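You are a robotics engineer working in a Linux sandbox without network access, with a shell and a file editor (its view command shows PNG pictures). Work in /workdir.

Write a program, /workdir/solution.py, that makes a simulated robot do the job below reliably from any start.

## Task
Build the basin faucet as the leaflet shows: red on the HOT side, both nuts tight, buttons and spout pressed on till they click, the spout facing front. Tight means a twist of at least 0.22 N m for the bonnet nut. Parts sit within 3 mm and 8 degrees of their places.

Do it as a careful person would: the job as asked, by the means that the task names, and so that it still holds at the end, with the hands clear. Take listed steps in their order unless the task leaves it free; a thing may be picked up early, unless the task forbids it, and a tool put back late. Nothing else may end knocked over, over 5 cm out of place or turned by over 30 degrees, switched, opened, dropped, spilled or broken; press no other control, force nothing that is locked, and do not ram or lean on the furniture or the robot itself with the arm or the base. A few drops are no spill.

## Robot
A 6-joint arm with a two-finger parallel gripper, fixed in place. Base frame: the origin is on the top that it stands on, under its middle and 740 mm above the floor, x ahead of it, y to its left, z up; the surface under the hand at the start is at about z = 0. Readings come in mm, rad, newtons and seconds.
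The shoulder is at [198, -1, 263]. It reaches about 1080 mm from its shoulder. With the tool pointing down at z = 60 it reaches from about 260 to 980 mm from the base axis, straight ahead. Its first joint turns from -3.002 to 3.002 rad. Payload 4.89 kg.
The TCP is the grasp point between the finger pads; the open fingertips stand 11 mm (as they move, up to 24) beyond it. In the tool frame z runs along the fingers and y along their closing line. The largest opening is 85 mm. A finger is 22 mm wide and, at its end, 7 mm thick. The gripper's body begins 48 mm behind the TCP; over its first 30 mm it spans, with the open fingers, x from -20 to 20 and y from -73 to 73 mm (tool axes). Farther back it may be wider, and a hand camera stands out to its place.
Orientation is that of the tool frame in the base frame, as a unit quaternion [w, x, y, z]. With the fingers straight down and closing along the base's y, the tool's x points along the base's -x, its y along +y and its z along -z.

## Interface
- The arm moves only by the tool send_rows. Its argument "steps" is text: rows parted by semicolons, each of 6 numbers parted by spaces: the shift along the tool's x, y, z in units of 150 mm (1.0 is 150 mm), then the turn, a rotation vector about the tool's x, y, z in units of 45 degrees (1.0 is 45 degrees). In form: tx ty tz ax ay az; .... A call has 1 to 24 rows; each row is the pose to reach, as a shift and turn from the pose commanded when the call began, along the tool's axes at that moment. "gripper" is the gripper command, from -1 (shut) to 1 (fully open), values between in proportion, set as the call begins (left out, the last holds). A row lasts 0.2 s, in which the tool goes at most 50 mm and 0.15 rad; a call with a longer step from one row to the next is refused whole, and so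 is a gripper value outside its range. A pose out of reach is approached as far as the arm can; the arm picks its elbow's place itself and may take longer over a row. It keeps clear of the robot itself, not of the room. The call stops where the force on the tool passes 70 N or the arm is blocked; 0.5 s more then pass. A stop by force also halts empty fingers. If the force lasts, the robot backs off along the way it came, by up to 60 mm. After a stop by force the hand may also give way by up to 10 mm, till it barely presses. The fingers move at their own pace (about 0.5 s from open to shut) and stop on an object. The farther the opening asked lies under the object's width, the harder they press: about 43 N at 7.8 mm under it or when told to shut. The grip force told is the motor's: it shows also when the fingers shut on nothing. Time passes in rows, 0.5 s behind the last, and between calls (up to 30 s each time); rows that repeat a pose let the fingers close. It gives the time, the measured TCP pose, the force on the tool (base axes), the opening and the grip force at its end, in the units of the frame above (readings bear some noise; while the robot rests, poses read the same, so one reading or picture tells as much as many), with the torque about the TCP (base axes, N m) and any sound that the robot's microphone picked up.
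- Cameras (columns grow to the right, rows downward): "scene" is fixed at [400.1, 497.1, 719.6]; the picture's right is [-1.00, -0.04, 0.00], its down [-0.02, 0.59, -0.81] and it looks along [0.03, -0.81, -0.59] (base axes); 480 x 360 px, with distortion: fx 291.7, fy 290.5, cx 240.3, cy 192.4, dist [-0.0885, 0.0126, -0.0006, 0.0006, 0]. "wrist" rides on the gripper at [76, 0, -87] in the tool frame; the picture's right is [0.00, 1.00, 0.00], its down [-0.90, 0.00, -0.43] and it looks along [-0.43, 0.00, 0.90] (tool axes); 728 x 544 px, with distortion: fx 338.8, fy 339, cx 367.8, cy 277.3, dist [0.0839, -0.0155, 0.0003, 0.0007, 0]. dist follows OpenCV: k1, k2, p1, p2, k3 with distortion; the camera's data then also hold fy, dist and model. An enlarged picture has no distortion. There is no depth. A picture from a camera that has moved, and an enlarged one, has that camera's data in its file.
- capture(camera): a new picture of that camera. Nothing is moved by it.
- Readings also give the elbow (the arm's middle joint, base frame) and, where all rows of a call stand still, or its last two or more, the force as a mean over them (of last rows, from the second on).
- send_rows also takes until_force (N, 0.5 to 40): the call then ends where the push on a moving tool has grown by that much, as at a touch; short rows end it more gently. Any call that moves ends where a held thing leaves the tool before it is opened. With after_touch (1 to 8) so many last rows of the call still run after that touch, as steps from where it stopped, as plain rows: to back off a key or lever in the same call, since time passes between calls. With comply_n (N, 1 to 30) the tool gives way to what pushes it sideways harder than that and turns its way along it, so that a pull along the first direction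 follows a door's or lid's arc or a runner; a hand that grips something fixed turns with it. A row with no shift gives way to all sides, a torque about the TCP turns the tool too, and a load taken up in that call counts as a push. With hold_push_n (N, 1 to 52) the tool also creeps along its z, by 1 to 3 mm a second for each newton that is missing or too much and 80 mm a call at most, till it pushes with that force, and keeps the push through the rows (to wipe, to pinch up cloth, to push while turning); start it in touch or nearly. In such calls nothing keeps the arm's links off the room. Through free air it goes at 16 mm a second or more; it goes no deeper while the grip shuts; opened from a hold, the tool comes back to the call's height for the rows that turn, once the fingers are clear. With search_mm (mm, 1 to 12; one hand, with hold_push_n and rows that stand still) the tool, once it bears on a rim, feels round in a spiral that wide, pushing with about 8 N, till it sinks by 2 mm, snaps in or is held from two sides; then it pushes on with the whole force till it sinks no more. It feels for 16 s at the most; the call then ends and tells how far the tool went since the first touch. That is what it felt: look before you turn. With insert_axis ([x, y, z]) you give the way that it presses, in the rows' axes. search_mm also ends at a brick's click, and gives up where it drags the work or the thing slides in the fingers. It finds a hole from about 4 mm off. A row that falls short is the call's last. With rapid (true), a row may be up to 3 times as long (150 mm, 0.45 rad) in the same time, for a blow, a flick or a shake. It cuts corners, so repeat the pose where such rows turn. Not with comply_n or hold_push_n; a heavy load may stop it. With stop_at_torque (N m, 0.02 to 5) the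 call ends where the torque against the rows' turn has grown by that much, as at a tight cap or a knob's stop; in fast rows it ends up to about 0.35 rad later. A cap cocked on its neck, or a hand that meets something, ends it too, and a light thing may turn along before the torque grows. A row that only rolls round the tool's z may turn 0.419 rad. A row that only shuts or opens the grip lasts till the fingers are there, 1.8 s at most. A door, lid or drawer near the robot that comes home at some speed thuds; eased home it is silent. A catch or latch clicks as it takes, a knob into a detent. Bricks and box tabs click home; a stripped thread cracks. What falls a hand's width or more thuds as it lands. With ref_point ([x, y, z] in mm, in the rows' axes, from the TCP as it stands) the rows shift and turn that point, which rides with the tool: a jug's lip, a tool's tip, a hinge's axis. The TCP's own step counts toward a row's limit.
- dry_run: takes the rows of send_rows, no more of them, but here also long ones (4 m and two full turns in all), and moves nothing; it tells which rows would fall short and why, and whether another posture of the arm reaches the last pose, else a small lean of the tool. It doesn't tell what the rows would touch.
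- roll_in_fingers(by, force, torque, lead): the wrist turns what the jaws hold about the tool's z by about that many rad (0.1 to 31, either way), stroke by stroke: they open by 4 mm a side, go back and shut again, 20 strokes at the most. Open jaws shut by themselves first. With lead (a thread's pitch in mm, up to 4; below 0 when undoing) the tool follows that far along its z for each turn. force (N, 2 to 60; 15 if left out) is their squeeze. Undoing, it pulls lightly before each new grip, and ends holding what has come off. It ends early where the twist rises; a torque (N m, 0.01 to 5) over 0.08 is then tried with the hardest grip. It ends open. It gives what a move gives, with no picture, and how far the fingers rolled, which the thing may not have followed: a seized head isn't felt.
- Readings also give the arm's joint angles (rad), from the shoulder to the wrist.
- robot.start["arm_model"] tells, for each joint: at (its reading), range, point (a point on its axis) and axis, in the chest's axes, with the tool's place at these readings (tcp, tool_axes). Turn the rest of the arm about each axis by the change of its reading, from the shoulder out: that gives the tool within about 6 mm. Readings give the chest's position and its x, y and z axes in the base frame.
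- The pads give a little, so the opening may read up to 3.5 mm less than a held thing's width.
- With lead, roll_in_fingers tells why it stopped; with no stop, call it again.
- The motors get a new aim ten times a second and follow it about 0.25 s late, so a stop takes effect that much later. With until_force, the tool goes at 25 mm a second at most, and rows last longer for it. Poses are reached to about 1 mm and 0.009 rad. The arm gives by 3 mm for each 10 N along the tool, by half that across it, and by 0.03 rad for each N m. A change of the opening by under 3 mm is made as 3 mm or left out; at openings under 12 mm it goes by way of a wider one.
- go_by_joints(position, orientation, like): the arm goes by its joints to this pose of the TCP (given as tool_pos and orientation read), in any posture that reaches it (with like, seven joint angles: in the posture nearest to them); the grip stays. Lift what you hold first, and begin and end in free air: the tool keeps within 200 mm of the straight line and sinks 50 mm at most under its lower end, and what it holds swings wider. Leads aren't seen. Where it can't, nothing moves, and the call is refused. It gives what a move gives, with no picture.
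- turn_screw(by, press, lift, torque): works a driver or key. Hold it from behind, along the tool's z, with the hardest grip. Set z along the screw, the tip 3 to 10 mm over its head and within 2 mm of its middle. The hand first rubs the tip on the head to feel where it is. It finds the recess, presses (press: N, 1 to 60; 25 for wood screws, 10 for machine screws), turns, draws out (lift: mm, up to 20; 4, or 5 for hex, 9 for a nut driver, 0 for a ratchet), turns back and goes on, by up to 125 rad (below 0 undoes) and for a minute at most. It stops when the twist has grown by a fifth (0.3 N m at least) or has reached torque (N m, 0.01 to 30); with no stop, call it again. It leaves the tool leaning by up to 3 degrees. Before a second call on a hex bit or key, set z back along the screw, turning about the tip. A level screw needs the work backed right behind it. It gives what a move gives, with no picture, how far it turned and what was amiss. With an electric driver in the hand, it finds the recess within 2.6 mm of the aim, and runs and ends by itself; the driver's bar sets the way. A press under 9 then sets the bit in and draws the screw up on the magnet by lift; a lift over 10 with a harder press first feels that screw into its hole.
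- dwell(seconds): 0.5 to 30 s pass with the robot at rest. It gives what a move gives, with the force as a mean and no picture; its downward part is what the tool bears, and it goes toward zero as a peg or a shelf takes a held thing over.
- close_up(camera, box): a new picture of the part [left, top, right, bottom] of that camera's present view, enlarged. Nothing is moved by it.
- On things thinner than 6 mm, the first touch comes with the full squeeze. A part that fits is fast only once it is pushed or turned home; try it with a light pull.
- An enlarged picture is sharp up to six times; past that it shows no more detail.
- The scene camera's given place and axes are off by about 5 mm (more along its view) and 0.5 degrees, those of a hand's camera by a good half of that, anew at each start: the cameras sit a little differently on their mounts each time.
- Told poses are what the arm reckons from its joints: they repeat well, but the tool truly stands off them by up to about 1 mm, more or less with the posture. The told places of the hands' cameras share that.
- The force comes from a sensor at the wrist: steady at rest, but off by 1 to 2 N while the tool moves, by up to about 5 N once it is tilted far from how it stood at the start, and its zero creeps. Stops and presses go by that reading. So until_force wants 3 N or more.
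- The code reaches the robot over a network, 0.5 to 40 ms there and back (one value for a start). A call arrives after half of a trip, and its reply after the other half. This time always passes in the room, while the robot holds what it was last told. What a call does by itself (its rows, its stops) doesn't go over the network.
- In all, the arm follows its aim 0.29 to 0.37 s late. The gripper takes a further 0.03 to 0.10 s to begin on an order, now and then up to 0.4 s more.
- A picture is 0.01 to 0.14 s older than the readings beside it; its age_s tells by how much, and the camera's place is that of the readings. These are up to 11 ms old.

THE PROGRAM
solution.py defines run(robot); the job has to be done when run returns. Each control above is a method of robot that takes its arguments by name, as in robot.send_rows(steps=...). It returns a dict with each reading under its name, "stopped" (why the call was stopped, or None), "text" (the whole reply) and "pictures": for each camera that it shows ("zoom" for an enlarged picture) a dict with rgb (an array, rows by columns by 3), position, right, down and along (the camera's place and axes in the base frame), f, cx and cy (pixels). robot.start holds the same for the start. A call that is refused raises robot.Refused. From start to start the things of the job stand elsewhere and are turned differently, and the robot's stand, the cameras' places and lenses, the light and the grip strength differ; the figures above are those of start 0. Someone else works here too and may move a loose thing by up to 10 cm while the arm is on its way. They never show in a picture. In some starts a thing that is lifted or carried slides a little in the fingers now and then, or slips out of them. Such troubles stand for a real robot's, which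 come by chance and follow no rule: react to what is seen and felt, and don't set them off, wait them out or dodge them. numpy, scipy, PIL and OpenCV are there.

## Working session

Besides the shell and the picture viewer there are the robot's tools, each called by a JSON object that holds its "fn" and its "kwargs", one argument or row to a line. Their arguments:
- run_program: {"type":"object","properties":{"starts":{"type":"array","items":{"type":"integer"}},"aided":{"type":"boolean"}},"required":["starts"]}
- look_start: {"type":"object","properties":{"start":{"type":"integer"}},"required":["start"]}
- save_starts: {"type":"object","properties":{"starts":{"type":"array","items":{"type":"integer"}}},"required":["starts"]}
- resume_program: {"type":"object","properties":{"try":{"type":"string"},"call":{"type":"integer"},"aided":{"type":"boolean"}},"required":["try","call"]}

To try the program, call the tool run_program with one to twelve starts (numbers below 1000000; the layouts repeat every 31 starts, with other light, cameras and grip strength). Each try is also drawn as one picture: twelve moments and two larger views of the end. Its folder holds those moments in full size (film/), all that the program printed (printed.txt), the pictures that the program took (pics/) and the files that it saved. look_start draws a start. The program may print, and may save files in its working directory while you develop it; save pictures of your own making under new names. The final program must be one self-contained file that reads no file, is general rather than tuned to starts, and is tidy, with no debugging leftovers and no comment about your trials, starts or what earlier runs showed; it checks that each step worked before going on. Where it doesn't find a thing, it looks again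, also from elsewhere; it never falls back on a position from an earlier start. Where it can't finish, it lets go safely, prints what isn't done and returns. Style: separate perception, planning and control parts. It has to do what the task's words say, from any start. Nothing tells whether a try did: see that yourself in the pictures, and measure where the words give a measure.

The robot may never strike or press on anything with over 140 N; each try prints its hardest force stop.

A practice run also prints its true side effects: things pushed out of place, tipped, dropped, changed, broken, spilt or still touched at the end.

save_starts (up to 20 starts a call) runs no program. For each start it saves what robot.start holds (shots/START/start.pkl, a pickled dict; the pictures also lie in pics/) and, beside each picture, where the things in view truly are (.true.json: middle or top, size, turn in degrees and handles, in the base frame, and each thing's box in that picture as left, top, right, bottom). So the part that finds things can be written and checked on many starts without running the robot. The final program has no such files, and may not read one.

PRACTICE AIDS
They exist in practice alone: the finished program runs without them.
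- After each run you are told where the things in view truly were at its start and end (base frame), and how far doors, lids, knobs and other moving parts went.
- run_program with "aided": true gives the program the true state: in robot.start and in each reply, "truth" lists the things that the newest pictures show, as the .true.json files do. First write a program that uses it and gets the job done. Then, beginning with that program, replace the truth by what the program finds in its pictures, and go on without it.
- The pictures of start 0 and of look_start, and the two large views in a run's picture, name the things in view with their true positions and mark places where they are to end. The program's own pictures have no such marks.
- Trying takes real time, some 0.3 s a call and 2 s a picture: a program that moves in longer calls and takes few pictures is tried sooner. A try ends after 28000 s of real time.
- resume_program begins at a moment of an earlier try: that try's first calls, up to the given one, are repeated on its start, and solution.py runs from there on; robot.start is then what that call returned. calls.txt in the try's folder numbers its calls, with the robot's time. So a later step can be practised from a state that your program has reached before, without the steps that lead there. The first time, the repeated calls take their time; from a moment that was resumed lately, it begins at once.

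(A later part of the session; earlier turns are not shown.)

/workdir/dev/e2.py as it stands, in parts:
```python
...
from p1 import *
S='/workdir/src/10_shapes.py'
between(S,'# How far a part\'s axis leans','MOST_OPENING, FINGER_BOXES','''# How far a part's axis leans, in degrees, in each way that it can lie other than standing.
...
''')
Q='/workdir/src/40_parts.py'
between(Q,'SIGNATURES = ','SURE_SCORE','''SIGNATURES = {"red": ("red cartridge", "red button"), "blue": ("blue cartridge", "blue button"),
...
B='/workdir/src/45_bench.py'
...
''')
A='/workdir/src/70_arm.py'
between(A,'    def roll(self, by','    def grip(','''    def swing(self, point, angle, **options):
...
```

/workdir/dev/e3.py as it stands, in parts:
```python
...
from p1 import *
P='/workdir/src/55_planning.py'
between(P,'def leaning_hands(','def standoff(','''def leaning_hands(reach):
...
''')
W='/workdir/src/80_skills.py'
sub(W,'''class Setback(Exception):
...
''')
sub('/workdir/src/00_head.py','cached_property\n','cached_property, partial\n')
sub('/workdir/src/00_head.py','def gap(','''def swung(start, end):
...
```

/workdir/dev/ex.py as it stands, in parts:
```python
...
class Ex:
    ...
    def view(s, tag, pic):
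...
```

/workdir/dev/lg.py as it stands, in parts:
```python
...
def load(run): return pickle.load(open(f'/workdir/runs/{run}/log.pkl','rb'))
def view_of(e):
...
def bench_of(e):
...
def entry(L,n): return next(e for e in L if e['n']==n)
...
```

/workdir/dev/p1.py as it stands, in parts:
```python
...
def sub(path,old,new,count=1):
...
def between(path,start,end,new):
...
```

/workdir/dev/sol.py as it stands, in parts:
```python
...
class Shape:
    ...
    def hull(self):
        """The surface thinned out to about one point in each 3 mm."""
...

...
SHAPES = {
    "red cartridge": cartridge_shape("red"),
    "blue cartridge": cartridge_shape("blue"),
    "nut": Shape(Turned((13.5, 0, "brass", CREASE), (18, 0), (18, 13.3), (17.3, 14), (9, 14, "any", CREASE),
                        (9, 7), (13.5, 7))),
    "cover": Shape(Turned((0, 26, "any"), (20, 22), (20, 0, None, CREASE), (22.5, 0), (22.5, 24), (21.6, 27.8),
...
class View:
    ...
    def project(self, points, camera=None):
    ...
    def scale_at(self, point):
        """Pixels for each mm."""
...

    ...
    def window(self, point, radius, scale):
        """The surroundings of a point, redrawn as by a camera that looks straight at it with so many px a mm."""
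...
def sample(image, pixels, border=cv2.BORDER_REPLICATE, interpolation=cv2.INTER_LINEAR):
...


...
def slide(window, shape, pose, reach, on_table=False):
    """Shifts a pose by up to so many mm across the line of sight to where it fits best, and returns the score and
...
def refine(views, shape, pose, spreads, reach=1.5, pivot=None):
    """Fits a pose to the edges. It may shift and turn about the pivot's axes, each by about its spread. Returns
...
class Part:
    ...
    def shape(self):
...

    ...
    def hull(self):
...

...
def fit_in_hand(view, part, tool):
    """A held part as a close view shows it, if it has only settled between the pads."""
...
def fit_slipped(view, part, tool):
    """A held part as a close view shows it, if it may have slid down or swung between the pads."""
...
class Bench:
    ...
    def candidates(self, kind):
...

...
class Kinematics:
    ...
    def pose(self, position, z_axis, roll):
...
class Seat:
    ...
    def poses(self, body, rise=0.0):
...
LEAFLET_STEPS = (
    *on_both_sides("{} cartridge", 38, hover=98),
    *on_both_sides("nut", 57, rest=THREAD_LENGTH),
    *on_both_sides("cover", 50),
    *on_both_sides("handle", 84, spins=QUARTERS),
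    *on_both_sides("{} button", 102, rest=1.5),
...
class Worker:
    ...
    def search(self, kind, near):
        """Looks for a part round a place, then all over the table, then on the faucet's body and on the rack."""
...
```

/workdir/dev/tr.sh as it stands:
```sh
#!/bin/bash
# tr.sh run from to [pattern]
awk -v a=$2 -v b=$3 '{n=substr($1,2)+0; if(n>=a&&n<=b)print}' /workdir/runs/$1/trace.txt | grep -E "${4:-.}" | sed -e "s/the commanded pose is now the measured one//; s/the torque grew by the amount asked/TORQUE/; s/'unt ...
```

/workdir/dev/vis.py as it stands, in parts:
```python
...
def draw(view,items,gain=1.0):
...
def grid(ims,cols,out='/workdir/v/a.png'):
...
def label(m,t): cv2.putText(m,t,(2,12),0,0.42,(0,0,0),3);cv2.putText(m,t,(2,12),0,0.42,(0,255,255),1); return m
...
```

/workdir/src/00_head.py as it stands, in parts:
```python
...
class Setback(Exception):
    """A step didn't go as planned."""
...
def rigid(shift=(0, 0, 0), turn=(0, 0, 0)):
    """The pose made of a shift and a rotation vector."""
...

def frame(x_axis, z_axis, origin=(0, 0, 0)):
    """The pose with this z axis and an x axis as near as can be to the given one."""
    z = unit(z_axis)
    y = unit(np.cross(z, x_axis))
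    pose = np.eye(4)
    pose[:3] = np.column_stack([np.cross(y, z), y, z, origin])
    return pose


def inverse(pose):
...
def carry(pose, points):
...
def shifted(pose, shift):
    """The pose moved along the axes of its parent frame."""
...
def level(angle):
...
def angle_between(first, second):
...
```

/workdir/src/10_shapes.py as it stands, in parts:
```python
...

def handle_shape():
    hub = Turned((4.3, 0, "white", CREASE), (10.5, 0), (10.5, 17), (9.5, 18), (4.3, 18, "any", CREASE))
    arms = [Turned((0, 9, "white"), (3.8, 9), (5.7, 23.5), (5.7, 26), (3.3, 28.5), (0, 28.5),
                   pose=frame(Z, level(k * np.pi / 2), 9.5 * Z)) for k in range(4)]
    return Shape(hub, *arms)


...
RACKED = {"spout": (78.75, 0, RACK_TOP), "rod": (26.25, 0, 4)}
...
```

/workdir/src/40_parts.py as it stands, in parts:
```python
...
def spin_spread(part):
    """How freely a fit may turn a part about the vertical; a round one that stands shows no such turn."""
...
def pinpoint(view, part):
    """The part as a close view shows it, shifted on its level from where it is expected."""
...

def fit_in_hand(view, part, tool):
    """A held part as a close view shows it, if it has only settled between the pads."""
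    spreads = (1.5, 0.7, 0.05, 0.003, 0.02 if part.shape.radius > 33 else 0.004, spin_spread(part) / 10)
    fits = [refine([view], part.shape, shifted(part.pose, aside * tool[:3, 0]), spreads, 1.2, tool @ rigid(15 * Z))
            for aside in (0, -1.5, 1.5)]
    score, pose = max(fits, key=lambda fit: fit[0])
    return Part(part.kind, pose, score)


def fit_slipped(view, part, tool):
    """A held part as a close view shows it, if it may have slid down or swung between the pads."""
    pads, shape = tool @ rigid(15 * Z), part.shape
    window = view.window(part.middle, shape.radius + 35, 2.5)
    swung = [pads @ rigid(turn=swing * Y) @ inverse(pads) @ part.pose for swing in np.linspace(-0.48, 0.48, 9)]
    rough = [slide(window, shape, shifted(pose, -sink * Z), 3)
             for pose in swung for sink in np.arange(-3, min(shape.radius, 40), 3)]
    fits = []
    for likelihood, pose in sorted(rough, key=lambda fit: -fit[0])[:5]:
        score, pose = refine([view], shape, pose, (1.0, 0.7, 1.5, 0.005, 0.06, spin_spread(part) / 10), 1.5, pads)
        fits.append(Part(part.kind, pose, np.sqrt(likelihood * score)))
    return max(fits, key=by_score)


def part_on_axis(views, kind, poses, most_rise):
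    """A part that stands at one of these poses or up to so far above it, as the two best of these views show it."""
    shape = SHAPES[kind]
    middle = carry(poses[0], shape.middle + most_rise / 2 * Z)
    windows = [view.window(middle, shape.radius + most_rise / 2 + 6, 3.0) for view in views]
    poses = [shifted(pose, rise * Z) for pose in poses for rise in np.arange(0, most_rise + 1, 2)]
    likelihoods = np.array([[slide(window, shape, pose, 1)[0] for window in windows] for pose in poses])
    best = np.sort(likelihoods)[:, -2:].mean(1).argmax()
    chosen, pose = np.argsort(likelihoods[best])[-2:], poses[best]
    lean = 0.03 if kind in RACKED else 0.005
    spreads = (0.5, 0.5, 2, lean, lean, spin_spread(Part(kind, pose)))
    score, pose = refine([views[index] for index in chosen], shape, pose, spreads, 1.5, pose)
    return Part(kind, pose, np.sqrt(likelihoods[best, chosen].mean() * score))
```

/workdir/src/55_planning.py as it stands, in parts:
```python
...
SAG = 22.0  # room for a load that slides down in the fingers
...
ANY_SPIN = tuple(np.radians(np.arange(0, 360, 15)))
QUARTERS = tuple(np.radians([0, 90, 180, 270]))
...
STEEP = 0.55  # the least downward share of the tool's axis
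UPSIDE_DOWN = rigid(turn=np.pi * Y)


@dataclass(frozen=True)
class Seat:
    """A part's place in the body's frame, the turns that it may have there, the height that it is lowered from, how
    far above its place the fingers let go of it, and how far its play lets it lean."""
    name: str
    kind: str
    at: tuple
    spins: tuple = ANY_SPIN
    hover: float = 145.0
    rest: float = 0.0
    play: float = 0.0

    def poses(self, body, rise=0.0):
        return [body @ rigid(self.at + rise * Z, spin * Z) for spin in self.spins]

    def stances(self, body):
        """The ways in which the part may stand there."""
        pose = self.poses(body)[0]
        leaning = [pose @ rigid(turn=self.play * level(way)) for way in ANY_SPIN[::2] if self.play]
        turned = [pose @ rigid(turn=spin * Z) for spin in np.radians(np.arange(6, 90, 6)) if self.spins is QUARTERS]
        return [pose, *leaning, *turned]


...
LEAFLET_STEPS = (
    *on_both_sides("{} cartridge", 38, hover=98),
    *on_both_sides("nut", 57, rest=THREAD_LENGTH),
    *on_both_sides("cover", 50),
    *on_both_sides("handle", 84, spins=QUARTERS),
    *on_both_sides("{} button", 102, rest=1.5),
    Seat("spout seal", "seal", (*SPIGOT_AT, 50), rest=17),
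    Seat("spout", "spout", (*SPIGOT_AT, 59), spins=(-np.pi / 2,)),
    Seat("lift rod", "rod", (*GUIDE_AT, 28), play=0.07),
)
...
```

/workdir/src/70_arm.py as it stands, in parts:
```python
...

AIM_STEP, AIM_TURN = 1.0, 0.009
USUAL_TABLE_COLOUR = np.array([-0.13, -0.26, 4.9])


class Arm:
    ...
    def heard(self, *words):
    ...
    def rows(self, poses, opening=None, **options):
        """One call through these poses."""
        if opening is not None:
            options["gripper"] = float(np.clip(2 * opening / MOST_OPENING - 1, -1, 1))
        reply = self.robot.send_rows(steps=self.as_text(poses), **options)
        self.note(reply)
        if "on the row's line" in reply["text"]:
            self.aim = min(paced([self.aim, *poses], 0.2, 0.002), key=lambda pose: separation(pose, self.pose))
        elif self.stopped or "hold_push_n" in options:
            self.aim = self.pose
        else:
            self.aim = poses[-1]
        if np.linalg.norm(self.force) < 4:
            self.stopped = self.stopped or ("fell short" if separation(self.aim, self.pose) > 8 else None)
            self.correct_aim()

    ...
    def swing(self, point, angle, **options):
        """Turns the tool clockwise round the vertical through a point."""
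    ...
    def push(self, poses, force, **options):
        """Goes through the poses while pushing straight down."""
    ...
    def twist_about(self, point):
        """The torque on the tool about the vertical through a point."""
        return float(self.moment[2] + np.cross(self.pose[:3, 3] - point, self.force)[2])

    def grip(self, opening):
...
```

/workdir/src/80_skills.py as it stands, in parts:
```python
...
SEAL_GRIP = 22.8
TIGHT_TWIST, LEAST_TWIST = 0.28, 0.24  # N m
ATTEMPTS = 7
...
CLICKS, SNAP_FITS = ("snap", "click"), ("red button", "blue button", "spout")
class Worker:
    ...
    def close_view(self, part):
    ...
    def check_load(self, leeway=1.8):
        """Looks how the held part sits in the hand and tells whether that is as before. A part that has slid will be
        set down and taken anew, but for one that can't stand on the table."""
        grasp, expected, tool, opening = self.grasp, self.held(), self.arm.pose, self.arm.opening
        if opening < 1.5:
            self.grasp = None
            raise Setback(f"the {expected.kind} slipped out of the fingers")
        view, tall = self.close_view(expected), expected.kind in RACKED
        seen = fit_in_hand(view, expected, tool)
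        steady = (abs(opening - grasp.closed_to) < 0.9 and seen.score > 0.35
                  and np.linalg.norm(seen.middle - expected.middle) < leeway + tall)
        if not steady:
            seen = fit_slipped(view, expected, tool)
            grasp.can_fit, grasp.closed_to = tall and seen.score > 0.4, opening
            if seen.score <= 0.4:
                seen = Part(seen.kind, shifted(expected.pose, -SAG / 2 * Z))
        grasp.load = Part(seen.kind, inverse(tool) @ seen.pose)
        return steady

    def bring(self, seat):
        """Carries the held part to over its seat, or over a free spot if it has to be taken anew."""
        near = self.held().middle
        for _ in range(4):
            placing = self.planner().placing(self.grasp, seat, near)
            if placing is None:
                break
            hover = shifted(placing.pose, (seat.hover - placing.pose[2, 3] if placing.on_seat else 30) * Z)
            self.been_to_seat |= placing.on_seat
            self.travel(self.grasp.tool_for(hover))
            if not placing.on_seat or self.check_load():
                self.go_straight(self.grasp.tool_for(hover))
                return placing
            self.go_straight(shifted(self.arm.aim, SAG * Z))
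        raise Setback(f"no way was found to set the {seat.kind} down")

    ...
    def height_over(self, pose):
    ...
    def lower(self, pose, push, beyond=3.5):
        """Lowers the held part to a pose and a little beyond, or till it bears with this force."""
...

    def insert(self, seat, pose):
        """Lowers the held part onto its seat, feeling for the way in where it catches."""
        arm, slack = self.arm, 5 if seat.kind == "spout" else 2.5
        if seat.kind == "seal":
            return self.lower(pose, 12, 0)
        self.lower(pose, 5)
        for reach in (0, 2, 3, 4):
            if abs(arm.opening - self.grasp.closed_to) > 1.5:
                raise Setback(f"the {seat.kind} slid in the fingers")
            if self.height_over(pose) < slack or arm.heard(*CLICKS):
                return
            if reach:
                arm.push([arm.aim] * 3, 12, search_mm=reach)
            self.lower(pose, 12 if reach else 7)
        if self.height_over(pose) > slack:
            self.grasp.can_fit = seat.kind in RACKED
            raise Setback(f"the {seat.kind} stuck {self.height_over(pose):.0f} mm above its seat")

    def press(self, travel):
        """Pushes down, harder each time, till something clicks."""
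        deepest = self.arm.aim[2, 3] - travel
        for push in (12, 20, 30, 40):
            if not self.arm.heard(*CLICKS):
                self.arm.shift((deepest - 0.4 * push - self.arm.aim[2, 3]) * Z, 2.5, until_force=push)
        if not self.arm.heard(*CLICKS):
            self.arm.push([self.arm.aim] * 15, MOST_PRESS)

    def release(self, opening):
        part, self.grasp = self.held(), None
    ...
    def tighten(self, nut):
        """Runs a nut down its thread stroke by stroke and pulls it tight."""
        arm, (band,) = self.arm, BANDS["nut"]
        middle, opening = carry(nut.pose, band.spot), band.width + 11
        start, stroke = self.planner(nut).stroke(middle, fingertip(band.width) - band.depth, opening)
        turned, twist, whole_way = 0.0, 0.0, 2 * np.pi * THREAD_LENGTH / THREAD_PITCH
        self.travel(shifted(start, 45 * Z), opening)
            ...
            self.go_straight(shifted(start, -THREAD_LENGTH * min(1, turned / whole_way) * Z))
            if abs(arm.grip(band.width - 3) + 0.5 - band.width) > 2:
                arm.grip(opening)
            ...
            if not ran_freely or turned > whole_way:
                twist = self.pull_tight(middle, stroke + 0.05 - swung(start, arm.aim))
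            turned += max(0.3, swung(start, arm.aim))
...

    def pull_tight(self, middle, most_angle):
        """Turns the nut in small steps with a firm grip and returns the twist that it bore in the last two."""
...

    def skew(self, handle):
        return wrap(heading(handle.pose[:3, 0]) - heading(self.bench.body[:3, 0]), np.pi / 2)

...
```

```bash
cd /workdir/dev; cat > t9.py <<'E'
from lg import *
run=sys.argv[1]; L=load(run); ims=[]
for n in map(int,sys.argv[2:]):
    e=entry(L,n); v=view_of(e); B=bench_of(e)
    seat=LEAFLET_STEPS[-1]
    m=draw(v,[(SHAPES['rod'],seat.poses(B.body)[0])]); m=cv2.resize(m,(640,480)); ims.append(label(m,f"{n}"))
grid(ims,3)
E
python t9.py 028_start25 506 508 510 514 517 520
```

```text
(no output)
```

View /workdir/v/a.png

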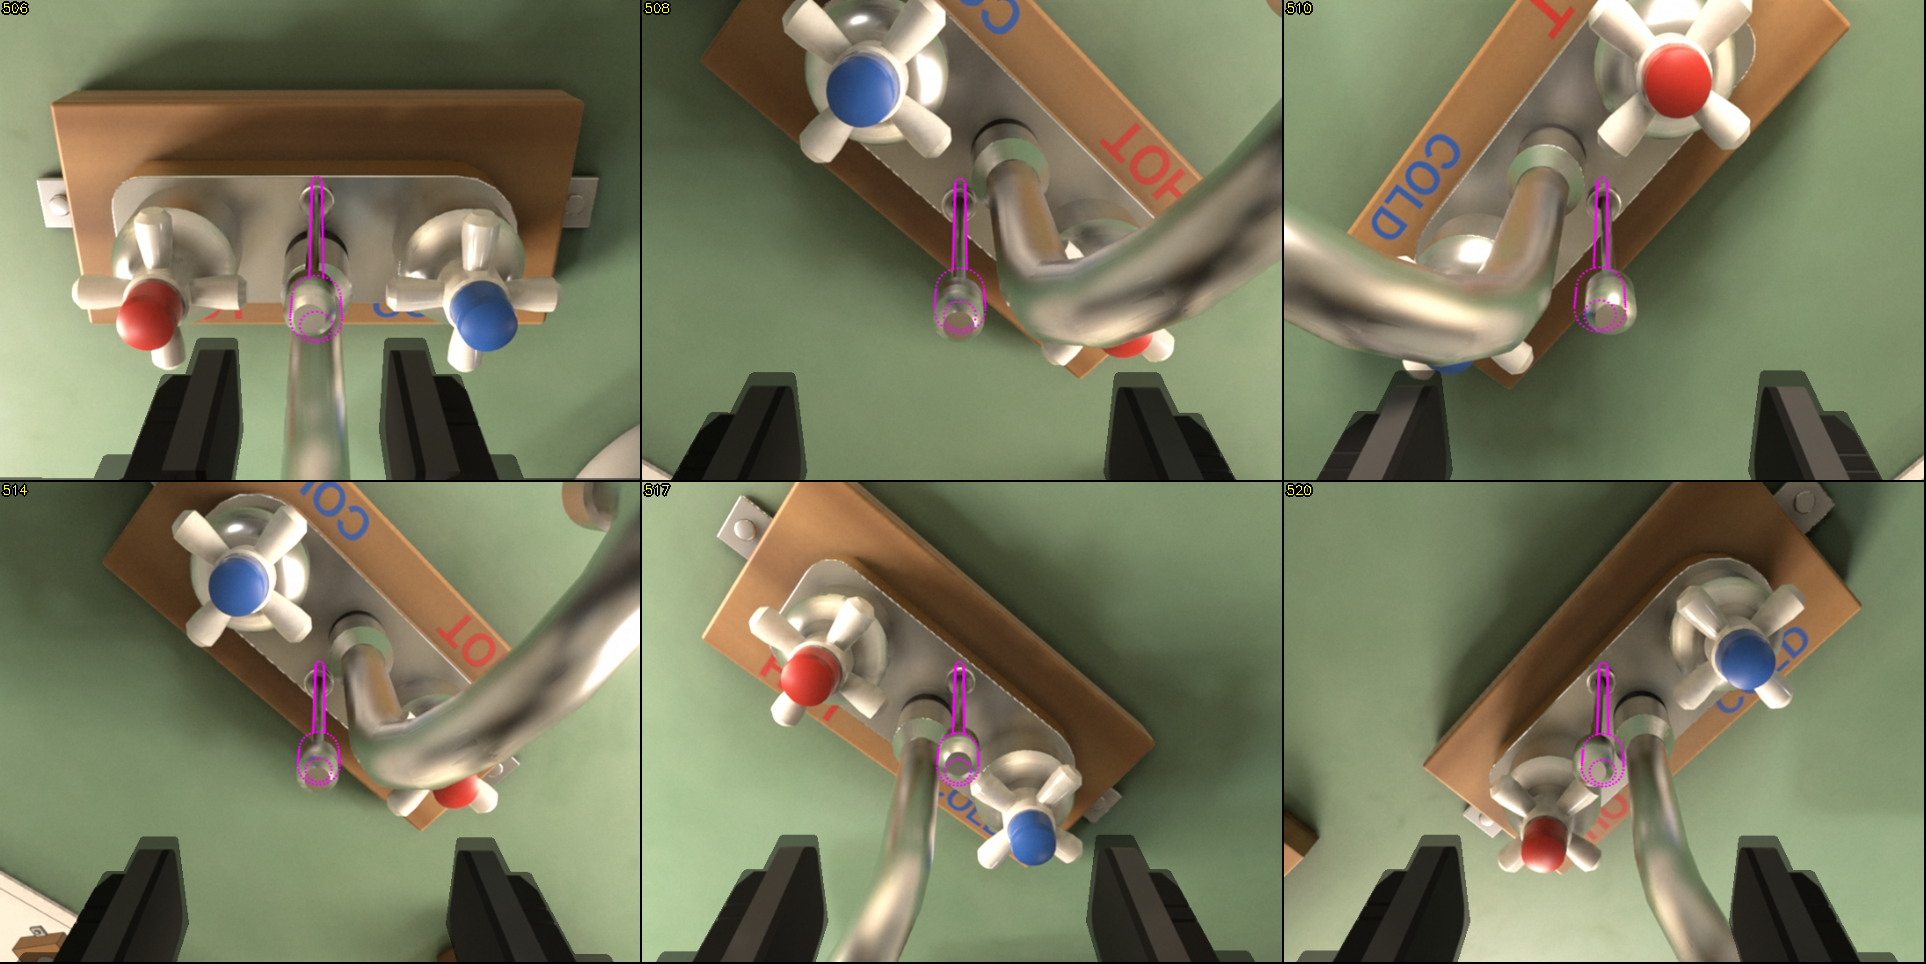

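```bash
cd /workdir; W=250 dev/tr.sh 028_start25 290 390 'SETBACK|build_in|grasps|bring|search|check_load|set_down|odd|bench|pinpoint|fit_'; python - <<'E'
import pickle
L=pickle.load(open('/workdir/runs/028_start25/log.pkl','rb'))
for e in L:
    for t in e['truth'] or []:
        if 'handle' in t['name'] and t['tilt']>90: print(e['n'],t); break
    else: continue
    break
E
```

```text
[290 556s] fit_in_hand -> cover@[-51.5 0.1 144.9] lean0.1 q0.87 
[290 556s] check_load -> True 
[291 557s] bring cover on the HOT side -> Placing(c1.4 o63 seat1 [-52. 0. 50.]) 
[296 566s] build_in cover on the HOT side -> None (2.4s)
[298 570s] bench red but[293 173]0.95, handle[186 88]0.76, blue bu[112 175]0.72, cover[230 196]0.67
[299 570s] pinpoint -> cover@[229.9 195.5 -0.3] lean0.0 q0.82 
[299 570s] grasps cover@[229.9 195.5 -0.3] lean0.0 q0.67 cover on the COLD side -> [Grasp(c4.4 o63 w45 fit1 tilt12 [-2.7 -0. 25.62]), Grasp(c4.7 o63 w45 fit1 tilt12 [ 2.7 0. 25.62]), Grasp(c4.7 o63 w45 fit1 tilt12 [ 2.7 0. 25.62])] (1.7s)
[302 575s] pinpoint -> cover@[229.8 195.6 -0.3] lean0.0 q0.80 
[306 581s] fit_in_hand -> cover@[230. 195.3 -0.2] lean0.2 q0.93 
[306 581s] check_load 3.50 -> True 
[309 587s] fit_in_hand -> cover@[ 52. -0.1 144.9] lean0.4 q0.92 
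[309 587s] check_load -> True 
[310 588s] bring cover on the COLD side -> Placing(c1.6 o63 seat1 [52. -0. 50.]) 
[316 600s] build_in cover on the COLD side -> None (3.8s)
[318 603s] bench red but[293 174]0.91, handle[186 89]0.75, blue bu[112 175]0.65, handle[ 8 136]0.62
[319 603s] pinpoint -> handle@[185.6 88.5 -0.1] lean0.0 q0.75 
[319 603s] grasps handle@[185.6 88.5 -0.1] lean0.0 q0.75 handle on the HOT side -> [Grasp(c3.6 o55 w37 fit1 tilt12 [-1.98 0. 26.79]), Grasp(c3.9 o55 w37 fit1 tilt12 [ 1.98 0. 26.79]), Grasp(c17.0 o75 w57 fit0 tilt12 [-1.98 0. 23.35])] 
[322 609s] pinpoint -> handle@[185.9 88.7 -0.1] lean0.0 q0.77 
[326 615s] fit_in_hand -> handle@[186.1 90.2 -0.4] lean0.1 q0.45 
[326 615s] check_load 3.50 -> True 
[328 619s] SETBACK the arm stopped on its way (stopped in row 10: the held thing left the tool; )
[339 660s] odd [('handle', (71.5, 220.0), [0.0, 18.0], 180, 62.0)]
[339 660s] bench blue bu[112 174]0.99, handle[ 73 221]0.79, handle[ 8 136]0.70
[340 660s] pinpoint -> handle@[ 8.3 135.9 -0.2] lean0.0 q0.73 
[340 660s] grasps handle@[ 8.3 135.9 -0.2] lean0.0 q0.70 handle on the HOT side -> [Grasp(c0.9 o55 w37 fit1 tilt0 [ 0. -0. 26.03]), Grasp(c1.0 o55 w37 fit1 tilt0 [ 0. -0. 26.03]), Grasp(c1.2 o55 w37 fit1 tilt0 [ 0. -0. 26.03])] 
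[343 665s] pinpoint -> handle@[ 8.1 135.8 -0.2] lean0.0 q0.72 
[347 670s] fit_in_hand -> handle@[ 8.1 135.9 -0.2] lean0.0 q0.67 
[347 670s] check_load 3.50 -> True 
[350 675s] fit_in_hand -> handle@[-52. 0.2 145. ] lean0.1 q0.58 
[350 675s] check_load -> True 
[351 677s] bring handle on the HOT side -> Placing(c0.2 o55 seat1 [-52. 0. 84.]) 
[355 683s] build_in handle on the HOT side -> None (26.9s)
[357 687s] odd [('handle', (71.5, 220.0), [0.0, 18.0], 180, 62.0)]
[357 687s] bench blue bu[112 174]0.89, handle[ 72 221]0.74
[358 687s] pinpoint -> handle@[ 72.2 220.7 -0.3] lean0.0 q0.68 
[362 695s] fit_freely -> handle@[ 72.6 220.9 0.8] lean0.0 q0.72 
[362 695s] grasps handle@[ 72.6 220.9 0.8] lean0.0 q0.74 handle on the COLD side -> [Grasp(c3.1 o55 w37 fit1 tilt12 [-1.98 -0. 26.79]), Grasp(c3.4 o55 w37 fit1 tilt12 [ 1.98 -0. 26.79]), Grasp(c3.9 o55 w37 fit1 tilt12 [ 1.98 0. 26.79])] 
[365 703s] pinpoint -> handle@[ 72.6 220.8 0.8] lean0.0 q0.77 
[369 708s] fit_in_hand -> handle@[ 74.1 221.3 1. ] lean0.0 q0.59 
[369 708s] check_load 3.50 -> True 
[372 715s] fit_in_hand -> handle@[ 51.3 0.1 145.2] lean0.2 q0.67 
[372 715s] check_load -> True 
[373 716s] bring handle on the COLD side -> Placing(c0.4 o55 seat1 [52. 0. 84.]) 
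[377 723s] build_in handle on the COLD side -> None (5.0s)
[379 727s] odd [('handle', (50.8, -0.6), [84.0, 102.0], 180, -45.0)]
[379 727s] bench red but[293 174]0.86, blue bu[112 174]0.80
[380 727s] pinpoint -> red button@[293.2 173.7 -0.3] lean0.0 q1.00 
[380 727s] grasps red button@[293.2 173.7 -0.3] lean0.0 q0.86 red button on the HOT side -> [Grasp(c1.4 o36 w18 fit1 tilt0 [ 0. -0. 27.51]), Grasp(c1.4 o36 w18 fit1 tilt0 [ 0. -0. 27.51]), Grasp(c1.4 o36 w18 fit1 tilt0 [ 0. 0. 27.51])] 
[383 730s] pinpoint -> red button@[293.3 173.4 -0.3] lean0.0 q0.88 
[387 735s] fit_in_hand -> red button@[293.9 173.6 -0.3] lean0.0 q0.74 
[387 735s] check_load 3.50 -> True 
[390 742s] fit_in_hand -> red button@[-51.9 0.6 144.7] lean0.0 q0.57 
[390 742s] check_load -> True 
331 {'name': 'cross handle', 'centre': [430.0, -179.0, 9.0], 'size': [57.0, 57.0, 18.0], 'yaw': 62.0, 'tilt': 180, 'foot_top_z': [0.0, 18.0]}
```

```bash
cd /workdir/dev; cat > t10.py <<'E'
from lg import *
run=sys.argv[1]; L=load(run); ims=[]
for n in map(int,sys.argv[2:]):
    e=entry(L,n); v=view_of(e)
    m=draw(v,[]); 
    h,w=m.shape[:2]; m=m[h//2-170:h//2+170,w//2-190:w//2+190]
    m=cv2.resize(m,None,fx=1.3,fy=1.3,interpolation=cv2.INTER_CUBIC); ims.append(label(m,f"{n}"))
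grid(ims,4)
E
python t10.py 028_start25 358 360 362 365 319 322 340 343
```

```text
(no output)
```

View /workdir/v/a.png

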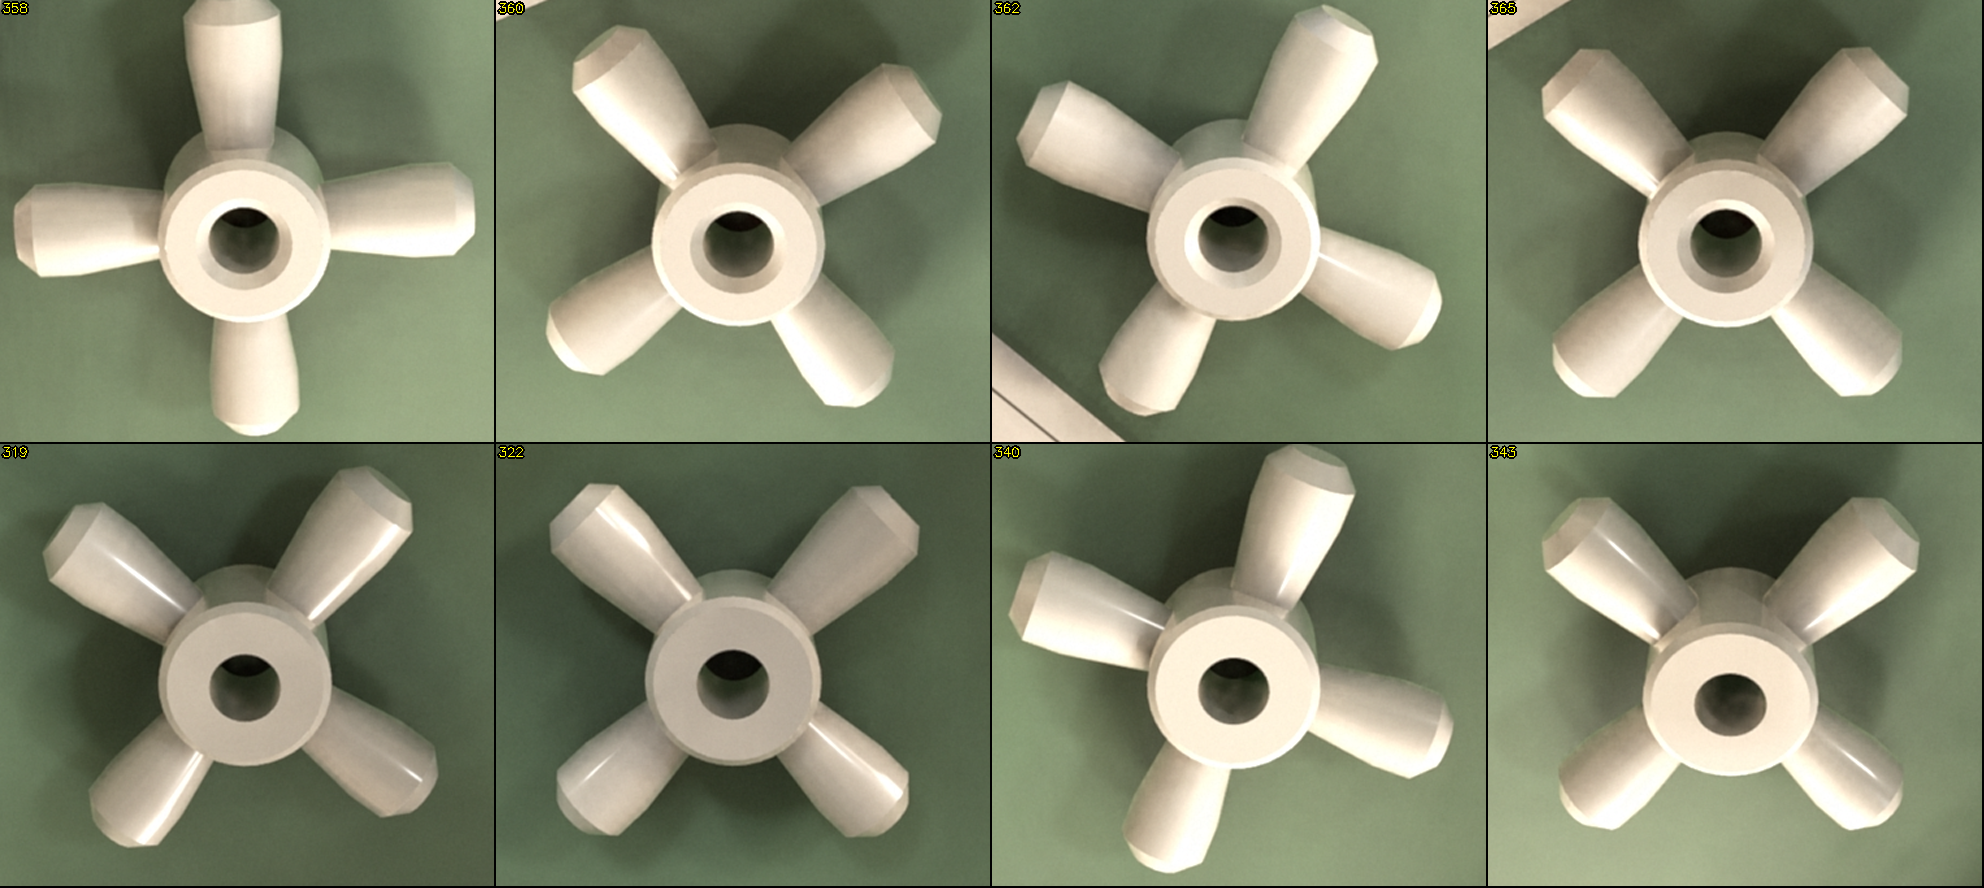

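```bash
cd /workdir/dev; ls ../runs | tr '\n' ' '; cat > t11.py <<'E'
from lg import *
import os
for run in sys.argv[1:]:
    if not os.path.exists(f'/workdir/runs/{run}/log.pkl'): continue
    L=load(run); ref=None
    for e in L:
        if not e.get('load'): ref=None; continue
        kind,lp=e['load']; v=view_of(e); tool=e['tool']
        exp=Part(kind,tool@lp); s=fit_in_hand(v,exp,tool)
        first=ref is None
        if first: ref=(s.score,e['opening']); continue
        w=v.window(exp.middle,exp.shape.radius+35,2.5)
        like=slide(w,s.shape,s.pose,1)[0]
        t=time.time(); p=fit_slipped(v,exp,tool); t=time.time()-t
        like2=slide(w,p.shape,p.pose,1)[0]; q2=refine([v],p.shape,p.pose,(.1,.1,.1,1e-3,1e-3,1e-3),1.2)[0]
        mv=inverse(tool)[:3,:3]@(p.middle-exp.middle)
        tr=[x for x in e['truth'] or [] if np.linalg.norm(np.array(x['centre'])-exp.middle)<45 and kind.split()[-1] in x['name']]
        tz=f"{tr[0]['foot_top_z'][0]-exp.hull[:,2].min():5.1f} t{tr[0]['tilt']}" if tr else '  ?'
        print(f"{run[:3]}_{run[9:]:3s}{e['n']:4d} {kind[-9:]:9s} q0 {ref[0]:.2f} q{s.score:.2f} m{np.sqrt(like*s.score):.2f} | m{np.sqrt(like2*q2):.2f} gain{np.sqrt(like2*q2)-np.sqrt(like*s.score):5.2f} mv{np.linalg.norm(mv):5.1f} ln{np.degrees(angle_between(p.pose[:3,2],exp.pose[:3,2])):3.0f} dw{e['opening']-ref[1]:5.1f} true{tz} {t:.1f}s")
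E
(python t11.py 028_start25 028_start28 027_start28 > /tmp/a.txt &  python t11.py $(ls ../runs | grep -E '^02[3-6]') > /tmp/b.txt; wait); cat /tmp/a.txt /tmp/b.txt | awk '{print}' | sort -k9 | wc -l; cat /tmp/a.txt /tmp/b.txt | python -c "
import sys,re
L=sys.stdin.read().splitlines()
g=lambda l: float(re.search(r'gain *(-?[\d.]+)',l).group(1))
for l in sorted(L,key=g,reverse=True)[:32]: print(l)"
```

```text
003_start7 004_start7 005_start7 006_start7 007_start31 007_start47 008_start31 009_start7 010_start7 011_start7 012_start7 013_start7 014_start7 015_start10 015_start12 015_start18 015_start25 015_start26 015_start7 016_start7 017_start1 017_start10 017_start18 017_start7 018_start0 018_start13 018_start14 018_start15 018_start16 018_start2 018_start26 018_start27 018_start28 018_start3 018_start4 018_start6 019_start13 019_start14 019_start16 020_start7 021_start2 021_start7 022_start4 022_start7 023_start4 023_start7 024_start4 024_start7 025_start4 025_start7 026_start27 026_start7 027_start28 028_start25 028_start28 70
028_25   80 cartridge q0 0.86 q0.47 m0.32 | m0.72 gain 0.40 mv 13.6 ln  0 dw -0.4 true-12.7 t1 0.8s
025_7    55 seal      q0 0.81 q0.33 m0.22 | m0.62 gain 0.40 mv  8.9 ln 27 dw -4.2 true-15.6 t28 0.3s
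024_7   109 seal      q0 0.68 q0.50 m0.50 | m0.86 gain 0.36 mv  2.1 ln 21 dw -1.0 true -2.4 t14 0.3s
024_4    43 seal      q0 0.79 q0.46 m0.60 | m0.95 gain 0.35 mv  5.3 ln  2 dw  0.0 true -2.6 t0 0.3s
028_25   37 cartridge q0 0.90 q0.43 m0.40 | m0.74 gain 0.33 mv  8.2 ln  1 dw  0.0 true -6.1 t1 0.8s
025_4    43 seal      q0 0.81 q0.50 m0.63 | m0.95 gain 0.32 mv  5.1 ln  2 dw  0.0 true -3.3 t0 0.3s
028_25   89 cartridge q0 0.86 q0.54 m0.23 | m0.50 gain 0.27 mv 20.9 ln 13 dw -8.8 true-15.9 t1 0.7s
028_25  530 rod       q0 0.47 q0.55 m0.49 | m0.72 gain 0.23 mv 21.2 ln 21 dw  0.0 true -5.2 t1 0.8s
028_28  325 ue button q0 0.80 q0.61 m0.60 | m0.83 gain 0.23 mv  2.0 ln  2 dw  0.0 true  0.1 t0 0.2s
028_25  390 ed button q0 0.74 q0.57 m0.50 | m0.73 gain 0.22 mv  2.2 ln 10 dw  0.0 true -0.7 t0 0.2s
026_7   169 seal      q0 0.62 q0.67 m0.73 | m0.94 gain 0.21 mv  2.2 ln  0 dw  0.0 true -2.7 t2 0.2s
024_7    89 seal      q0 0.66 q0.57 m0.54 | m0.73 gain 0.19 mv  1.3 ln 16 dw -0.3 true -2.9 t10 0.3s
025_7    51 seal      q0 0.81 q0.44 m0.42 | m0.59 gain 0.17 mv  6.0 ln 29 dw -0.7 true -6.3 t27 0.3s
028_25  449 seal      q0 0.69 q0.69 m0.71 | m0.84 gain 0.13 mv  6.8 ln  3 dw  0.0 true -1.0 t0 0.2s
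028_25  415 ue button q0 0.98 q0.80 m0.73 | m0.85 gain 0.12 mv  3.9 ln 27 dw  0.0 true  0.1 t0 0.2s
024_4    48 seal      q0 0.79 q0.65 m0.64 | m0.76 gain 0.12 mv  1.5 ln  7 dw  0.5 true -6.4 t28 0.3s
024_7    44 seal      q0 0.76 q0.81 m0.83 | m0.95 gain 0.12 mv  2.6 ln  1 dw  0.0 true -1.1 t0 0.3s
025_7    44 seal      q0 0.81 q0.80 m0.82 | m0.94 gain 0.12 mv  2.8 ln  1 dw  0.0 true -0.6 t0 0.3s
028_25  473 spout     q0 0.49 q0.50 m0.50 | m0.61 gain 0.11 mv  2.6 ln  6 dw  0.0 true -6.5 t4 7.9s
024_7    49 seal      q0 0.76 q0.66 m0.59 | m0.70 gain 0.11 mv  1.4 ln  3 dw  0.6 true -2.1 t4 0.3s
024_7   135 seal      q0 0.76 q0.71 m0.77 | m0.88 gain 0.11 mv  3.9 ln  1 dw  0.0 true -1.4 t0 0.3s
024_7   140 seal      q0 0.76 q0.36 m0.40 | m0.49 gain 0.09 mv  3.6 ln 12 dw  1.6 true -4.3 t25 0.3s
028_28  348 seal      q0 0.77 q0.72 m0.72 | m0.81 gain 0.08 mv  4.3 ln  1 dw -0.5 true -0.8 t0 0.2s
025_4    50 seal      q0 0.81 q0.31 m0.05 | m0.13 gain 0.08 mv 14.7 ln 20 dw -0.3 true  ? 0.3s
028_28   72 nut       q0 0.86 q0.74 m0.76 | m0.84 gain 0.07 mv  0.8 ln  1 dw  0.0 true  0.8 t0 0.3s
028_28  262 handle    q0 0.66 q0.58 m0.59 | m0.66 gain 0.07 mv  2.0 ln  1 dw  0.0 true -0.1 t0 1.0s
028_28  281 handle    q0 0.64 q0.66 m0.66 | m0.72 gain 0.07 mv  1.6 ln  1 dw  0.0 true  0.8 t1 1.0s
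028_28  302 ed button q0 1.00 q0.92 m0.80 | m0.87 gain 0.07 mv  1.2 ln  4 dw  0.0 true  0.0 t0 0.2s
026_7    38 seal      q0 0.83 q0.83 m0.83 | m0.89 gain 0.06 mv  1.0 ln  1 dw  0.0 true -0.3 t0 0.3s
028_25  219 nut       q0 0.80 q0.69 m0.74 | m0.79 gain 0.05 mv  0.7 ln  1 dw  0.0 true  0.3 t0 0.4s
028_25  500 rod       q0 0.54 q0.81 m0.66 | m0.71 gain 0.05 mv 14.3 ln 18 dw  0.0 true -0.7 t0 0.8s
028_28  142 nut       q0 0.85 q0.72 m0.75 | m0.79 gain 0.05 mv  0.6 ln  1 dw  0.0 true  0.2 t0 0.3s
```

```bash
cd /workdir; cp -r src /tmp/src_028; cat > dev/e4.py <<'E'
from p1 import *
A='/workdir/src/70_arm.py'; S='/workdir/src/80_skills.py'; P='/workdir/src/55_planning.py'; F='/workdir/src/40_parts.py'; M='/workdir/src/10_shapes.py'
# arm
sub(A,"AIM_STEP, AIM_TURN = 1.0, 0.009\n","AIM_STEP, AIM_TURN = 1.0, 0.009\nGIVE = np.array([0.15, 0.15, 0.3])  # mm for each N, along the tool's axes\n")
sub(A,'''        elif self.stopped or "hold_push_n" in options:
            self.aim = self.pose
''','''        elif self.stopped:
            self.aim = self.pose
        elif "hold_push_n" in options:
            self.aim = self.pose @ rigid(-GIVE * (self.force @ self.pose[:3, :3]))
''')
sub(A,"np.cross(self.pose[:3, 3] - point, self.force)[2])","np.cross(self.pose[:3, 3] - point, self.force)[2] / 1000)")
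# nut
sub(S,'''            if abs(arm.grip(band.width - 3) + 0.5 - band.width) > 2:''','''            idle = arm.twist_about(middle)
            if abs(arm.grip(band.width - 3) + 0.5 - band.width) > 2:''')
sub(S,"self.pull_tight(middle, stroke + 0.05 - swung(start, arm.aim))","self.pull_tight(middle, stroke + 0.05 - swung(start, arm.aim), idle)")
between(S,"    def pull_tight","    def skew",'''    def pull_tight(self, middle, most_angle, idle):
        """Turns the nut in small steps with a firm grip and returns its twist, beyond the sensor's idle reading."""
        arm, start, twists = self.arm, self.arm.aim, [0.0]
        arm.grip(0)
        while twists[-1] < TIGHT_TWIST and swung(start, arm.aim) < most_angle:
            arm.swing(middle, 0.01 if twists[-1] > 0.12 else 0.02)
            twists.append(arm.twist_about(middle) - idle)
            if len(twists) > 9 and max(twists[-4:]) < max(twists[:-4]) + 0.02:
                break
        return twists[-1]

''')
sub(S,"TIGHT_TWIST, LEAST_TWIST = 0.28, 0.24","TIGHT_TWIST, LEAST_TWIST = 0.3, 0.25")
# seats
between(P,'''    """A part's place in the body's frame''',"    def poses",'''    """A part's place in the body's frame and how it gets there."""
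    name: str
    kind: str
    at: tuple
    spins: tuple = ANY_SPIN  # the turns that it may have there
    hover: float = 145.0  # the height that it is lowered from
    mouth: float = 5.0  # how far above its rest it catches when it misses the way in
    rest: float = 0.0  # how far above its place the fingers let go of it
    play: float = 0.0  # how far it may lean there

''')
sub(P,'38, hover=98)','38, hover=98, mouth=26)')
sub(P,'84, spins=QUARTERS)','84, spins=QUARTERS, mouth=28)')
sub(P,'spins=(-np.pi / 2,))','spins=(-np.pi / 2,), mouth=19)')
sub(P,'play=0.07)','mouth=27, play=0.07)')
between(S,"    def insert","    def press(",'''    def insert(self, seat, pose):
        """Lowers the held part onto its seat, feeling for the way in where it catches."""
        arm, slack = self.arm, max(2.5, 0.7 * seat.mouth - 1)
        if seat.kind == "seal":
            return self.lower(pose, 12, 0)
        self.lower(pose, 5)
        for reach in (0, 2, 3, 4):
            if abs(arm.opening - self.grasp.closed_to) > 1.5:
                raise Setback(f"the {seat.kind} slid in the fingers")
            height = self.height_over(pose)
            if height < 2.5 or reach and height < slack or arm.heard(*CLICKS):
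                return
            if reach and seat.kind in RACKED and height > seat.mouth + 4:
                self.allow_for_sag(height - seat.mouth)
                raise Setback(f"the {seat.kind} hangs {height - seat.mouth:.0f} mm lower than it was taken")
            if reach:
                arm.push([arm.aim] * 3, 12, search_mm=reach)
            self.lower(pose, 12 if reach else 7)
        if self.height_over(pose) > slack:
            self.grasp.can_fit = seat.kind in RACKED
            raise Setback(f"the {seat.kind} stuck {self.height_over(pose):.0f} mm above its seat")

    def allow_for_sag(self, sag):
        """Takes in that the held part has been felt to hang so much lower than it was thought to."""
        held = self.held()
        self.grasp.load = Part(held.kind, inverse(self.arm.pose) @ shifted(held.pose, -sag * Z))

''')
# load check
between(S,"        view, tall = self.close_view(expected)","    def bring",'''        view, tall = self.close_view(expected), expected.kind in RACKED
        seen, slid = fit_in_hand(view, expected, tool), fit_slipped(view, expected, tool)
        steady = (abs(opening - grasp.closed_to) < 0.9 and seen.score > 0.33
                  and np.linalg.norm(seen.middle - expected.middle) < leeway + tall
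                  and (slid.score < seen.score + 0.25 or np.linalg.norm(slid.middle - expected.middle) < 4))
        if not steady:
            grasp.can_fit, grasp.closed_to = tall and slid.score > 0.4, opening
            seen = slid if slid.score > 0.4 else Part(seen.kind, shifted(expected.pose, -SAG / 2 * Z))
        grasp.load = Part(seen.kind, inverse(tool) @ seen.pose)
        return steady

''')
between(F,"def fit_in_hand","def part_on_axis",'''def fit_in_hand(view, part, tool):
    """A held part as a close view shows it, if it has only settled between the pads."""
    shape = part.shape
    spreads = (1.5, 0.7, 0.05, 0.003, 0.02 if shape.radius > 33 else 0.004, spin_spread(part) / 10)
    fits = [refine([view], shape, shifted(part.pose, aside * tool[:3, 0]), spreads, 1.2, tool @ rigid(15 * Z))
            for aside in (0, -1.5, 1.5)]
    score, pose = max(fits, key=lambda fit: fit[0])
    return Part(part.kind, pose, np.sqrt(score * slide(view.window(part.middle, shape.radius + 10, 2.5), shape, pose, 1)[0]))


def fit_slipped(view, part, tool):
    """A held part as a close view shows it, if it may have slid down or, less likely, swung between the pads."""
    pads, shape = tool @ rigid(15 * Z), part.shape
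    window = view.window(part.middle, shape.radius + 35, 2.5)

    def rated(score, pose):
        return Part(part.kind, pose, score * (1 - 0.6 * angle_between(pose[:3, 2], part.pose[:3, 2])))

    swings = np.linspace(-0.48, 0.48, 9) * (0.4 if part.kind in RACKED else 1)
    swung = [pads @ rigid(turn=swing * Y) @ inverse(pads) @ part.pose for swing in swings]
    rough = [rated(*slide(window, shape, shifted(pose, -sink * Z), 3))
             for pose in swung for sink in np.arange(-3, min(shape.radius, SAG + 3), 3)]
    fits = []
    for guess in sorted(rough, key=by_score)[-5:]:
        score, pose = refine([view], shape, guess.pose, (1.0, 0.7, 1.5, 0.005, 0.06, spin_spread(part) / 10), 1.5, pads)
        fits.append(rated(np.sqrt(score * slide(window, shape, pose, 1)[0]), pose))
    return max(fits, key=by_score)


def way_up(view, part):
    """The part, turned over if it is a handle whose upper face shows the countersink of its bore."""
    top = part.pose @ rigid(HANDLE_HEIGHT * Z)
    if part.kind != "handle" or part.lean > 0.3:
        return part
    inner, outer = (sample(view.smooth, view.project(carry(top, [[radius * level(way) for way in ANY_SPIN]])))[0].sum(1)
                    for radius in (5.1, 7.5))
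    sunk = np.median(np.abs(np.log((inner + 1) / (outer + 1)))) > 0.025
    return Part(part.kind, top @ UPSIDE_DOWN, part.score) if sunk else part


''')
sub(P,"UPSIDE_DOWN = rigid(turn=np.pi * Y)\n","")
sub('/workdir/src/00_head.py',"def frame(x_axis","UPSIDE_DOWN = rigid(turn=np.pi * Y)\n\n\ndef frame(x_axis")
sub(M,"def handle_shape():","HANDLE_HEIGHT = 18.0\n\n\ndef handle_shape():")
E
cd dev; python e4.py; ./mk.sh 2>/dev/null || (cd ..; dev/mk.sh); cat mk.sh; cat > t12.py <<'E'
from lg import *
import os
for run in sys.argv[1:]:
    L=load(run)
    for e in L:
        if e.get('load') or not e['bench'] or e['pic'].get('dist') is not None: continue
        v=view_of(e); B=bench_of(e)
        for p in B.candidates('handle'):
            px=v.project(p.middle)
            if np.linalg.norm(px-np.array(v.rgb.shape[1::-1])/2)<40 and v.scale_at(p.middle)>4:
                s=pinpoint(v,p); top=s.pose@rigid(18*Z)
                i,o=(sample(v.smooth, v.project(carry(top, [[r * level(w) for w in ANY_SPIN]])))[0].sum(1) for r in (5.1,7.5))
                t=[x['tilt'] for x in e['truth'] or [] if 'handle' in x['name'] and np.linalg.norm(np.array(x['centre'])-p.middle)<15]
                print(run,e['n'],f"{np.median(np.abs(np.log((i+1)/(o+1)))):.3f} lum{o.mean()/3:.0f} {t}")
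E
python t12.py 028_start25 028_start28 018_start{0,2,3,13,14,27} 017_start{1,10,18} 2>&1 | awk '{printf "%s %s %s %s %s; ", substr($1,10),$2,$3,$4,$5}'
```

```text
#!/bin/bash
# usage: mk.sh [extra file]  -> builds lib (dev/sol.py) and solution.py
cd /workdir; cat src/[0-8]*.py > dev/sol.py; [ -f src/90_run.py ] && cat src/90_run.py >> dev/sol.py
cp dev/sol.py solution.py
for f in "$@"; do cat $f >> solution.py; done
python3 -c "import ast;ast.parse(open('/workdir/solution.py').read())"
25 319 0.007 lum179 [0]; 25 322 0.013 lum172 [0]; 25 340 0.002 lum239 [0]; 25 343 0.014 lum233 [0]; 25 358 0.147 lum238 [180]; 25 360 0.150 lum234 [180]; 25 362 0.141 lum222 [180]; 25 365 0.231 lum214 [180]; 28 252 0.002 lum144 [0]; 28 255 0.012 lum141 [0]; 28 271 0.006 lum166 [0]; 28 274 0.006 lum167 [0]; 0 244 0.007 lum172 [0]; 0 247 0.008 lum192 [0]; 0 263 0.007 lum162 [0]; 0 266 0.006 lum154 [0]; 0 309 0.005 lum203 [0]; 0 312 0.005 lum209 [0]; 0 327 0.005 lum213 [0]; 0 330 0.006 lum191 [0]; 2 358 0.004 lum192 [0]; 2 361 0.009 lum179 [0]; 2 376 0.004 lum173 [0]; 2 379 0.008 lum161 [0]; 14 256 0.003 lum219 [0]; 14 259 0.012 lum185 [0]; 27 254 0.004 lum189 [0]; 27 257 0.009 lum169 [0]; 27 273 0.002 lum237 [0]; 27 276 0.004 lum234 [0]; 1 281 0.004 lum219 [0]; 1 284 0.024 lum193 [0]; 1 299 0.005 lum199 [0]; 1 302 0.006 lum203 [0]; 1 311 0.003 lum186 [0]; 1 314 0.003 lum194 [0]; 1 323 0.003 lum195 [0]; 1 325 0.003 lum198 [0]; 1 327 0.004 lum201 [0]; 1 330 0.015 lum155 [0]; 1 339 0.002 lum182 [0]; 1 342 0.016 lum170 [0]; 1 351 0.004 lum178 [0]; 1 354 0.007 lum138 [0]; 10 249 0.017 lum150 [0]; 10 252 0.014 lum164 [0]; 10 268 0.008 lum184 [0]; 10 271 0.006 lum182 [0]; 18 363 0.002 lum249 [0]; 18 365 0.005 lum243 [0]; 18 367 0.006 lum214 [0]; 18 370 0.004 lum247 [0]; 18 388 0.005 lum203 [0];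 18 390 0.005 lum205 [0]; 18 392 0.004 lum204 [0]; 18 395 0.041 lum186 [0]; 
```

```bash
cd /workdir/dev; cat > t13.py <<'E'
from lg import *
import os
for run in sys.argv[1:]:
    if not os.path.exists(f'/workdir/runs/{run}/log.pkl'): continue
    L=load(run); last={}
    for e in L:
        for t in e['truth'] or []: last.setdefault(t['name'],[]).append(t)
    if 'lift rod' in last and last['lift rod'][-1]['foot_top_z'][0]>20:
        r=last['lift rod'][-1]; s=[v for k,v in last.items() if 'seal' in k][0][-1]; B=L[-1]['bench']['body']
        d=inverse(B)[:3,:3]@(np.array(r['centre'])-np.array(s['centre']))
        print(run,(d[:2]-[0,24]).round(1),r['tilt'],r['foot_top_z'],r['size'])
print(list(last))
E
python t13.py $(ls ../runs | grep -E '^0(1[5-8]|28)')
```

```text
Traceback (most recent call last):
  File "/workdir/dev/t13.py", line 7, in <module>
    for t in e['truth'] or []: last.setdefault(t['name'],[]).append(t)
             ~^^^^^^^^^
TypeError: tuple indices must be integers or slices, not str
```

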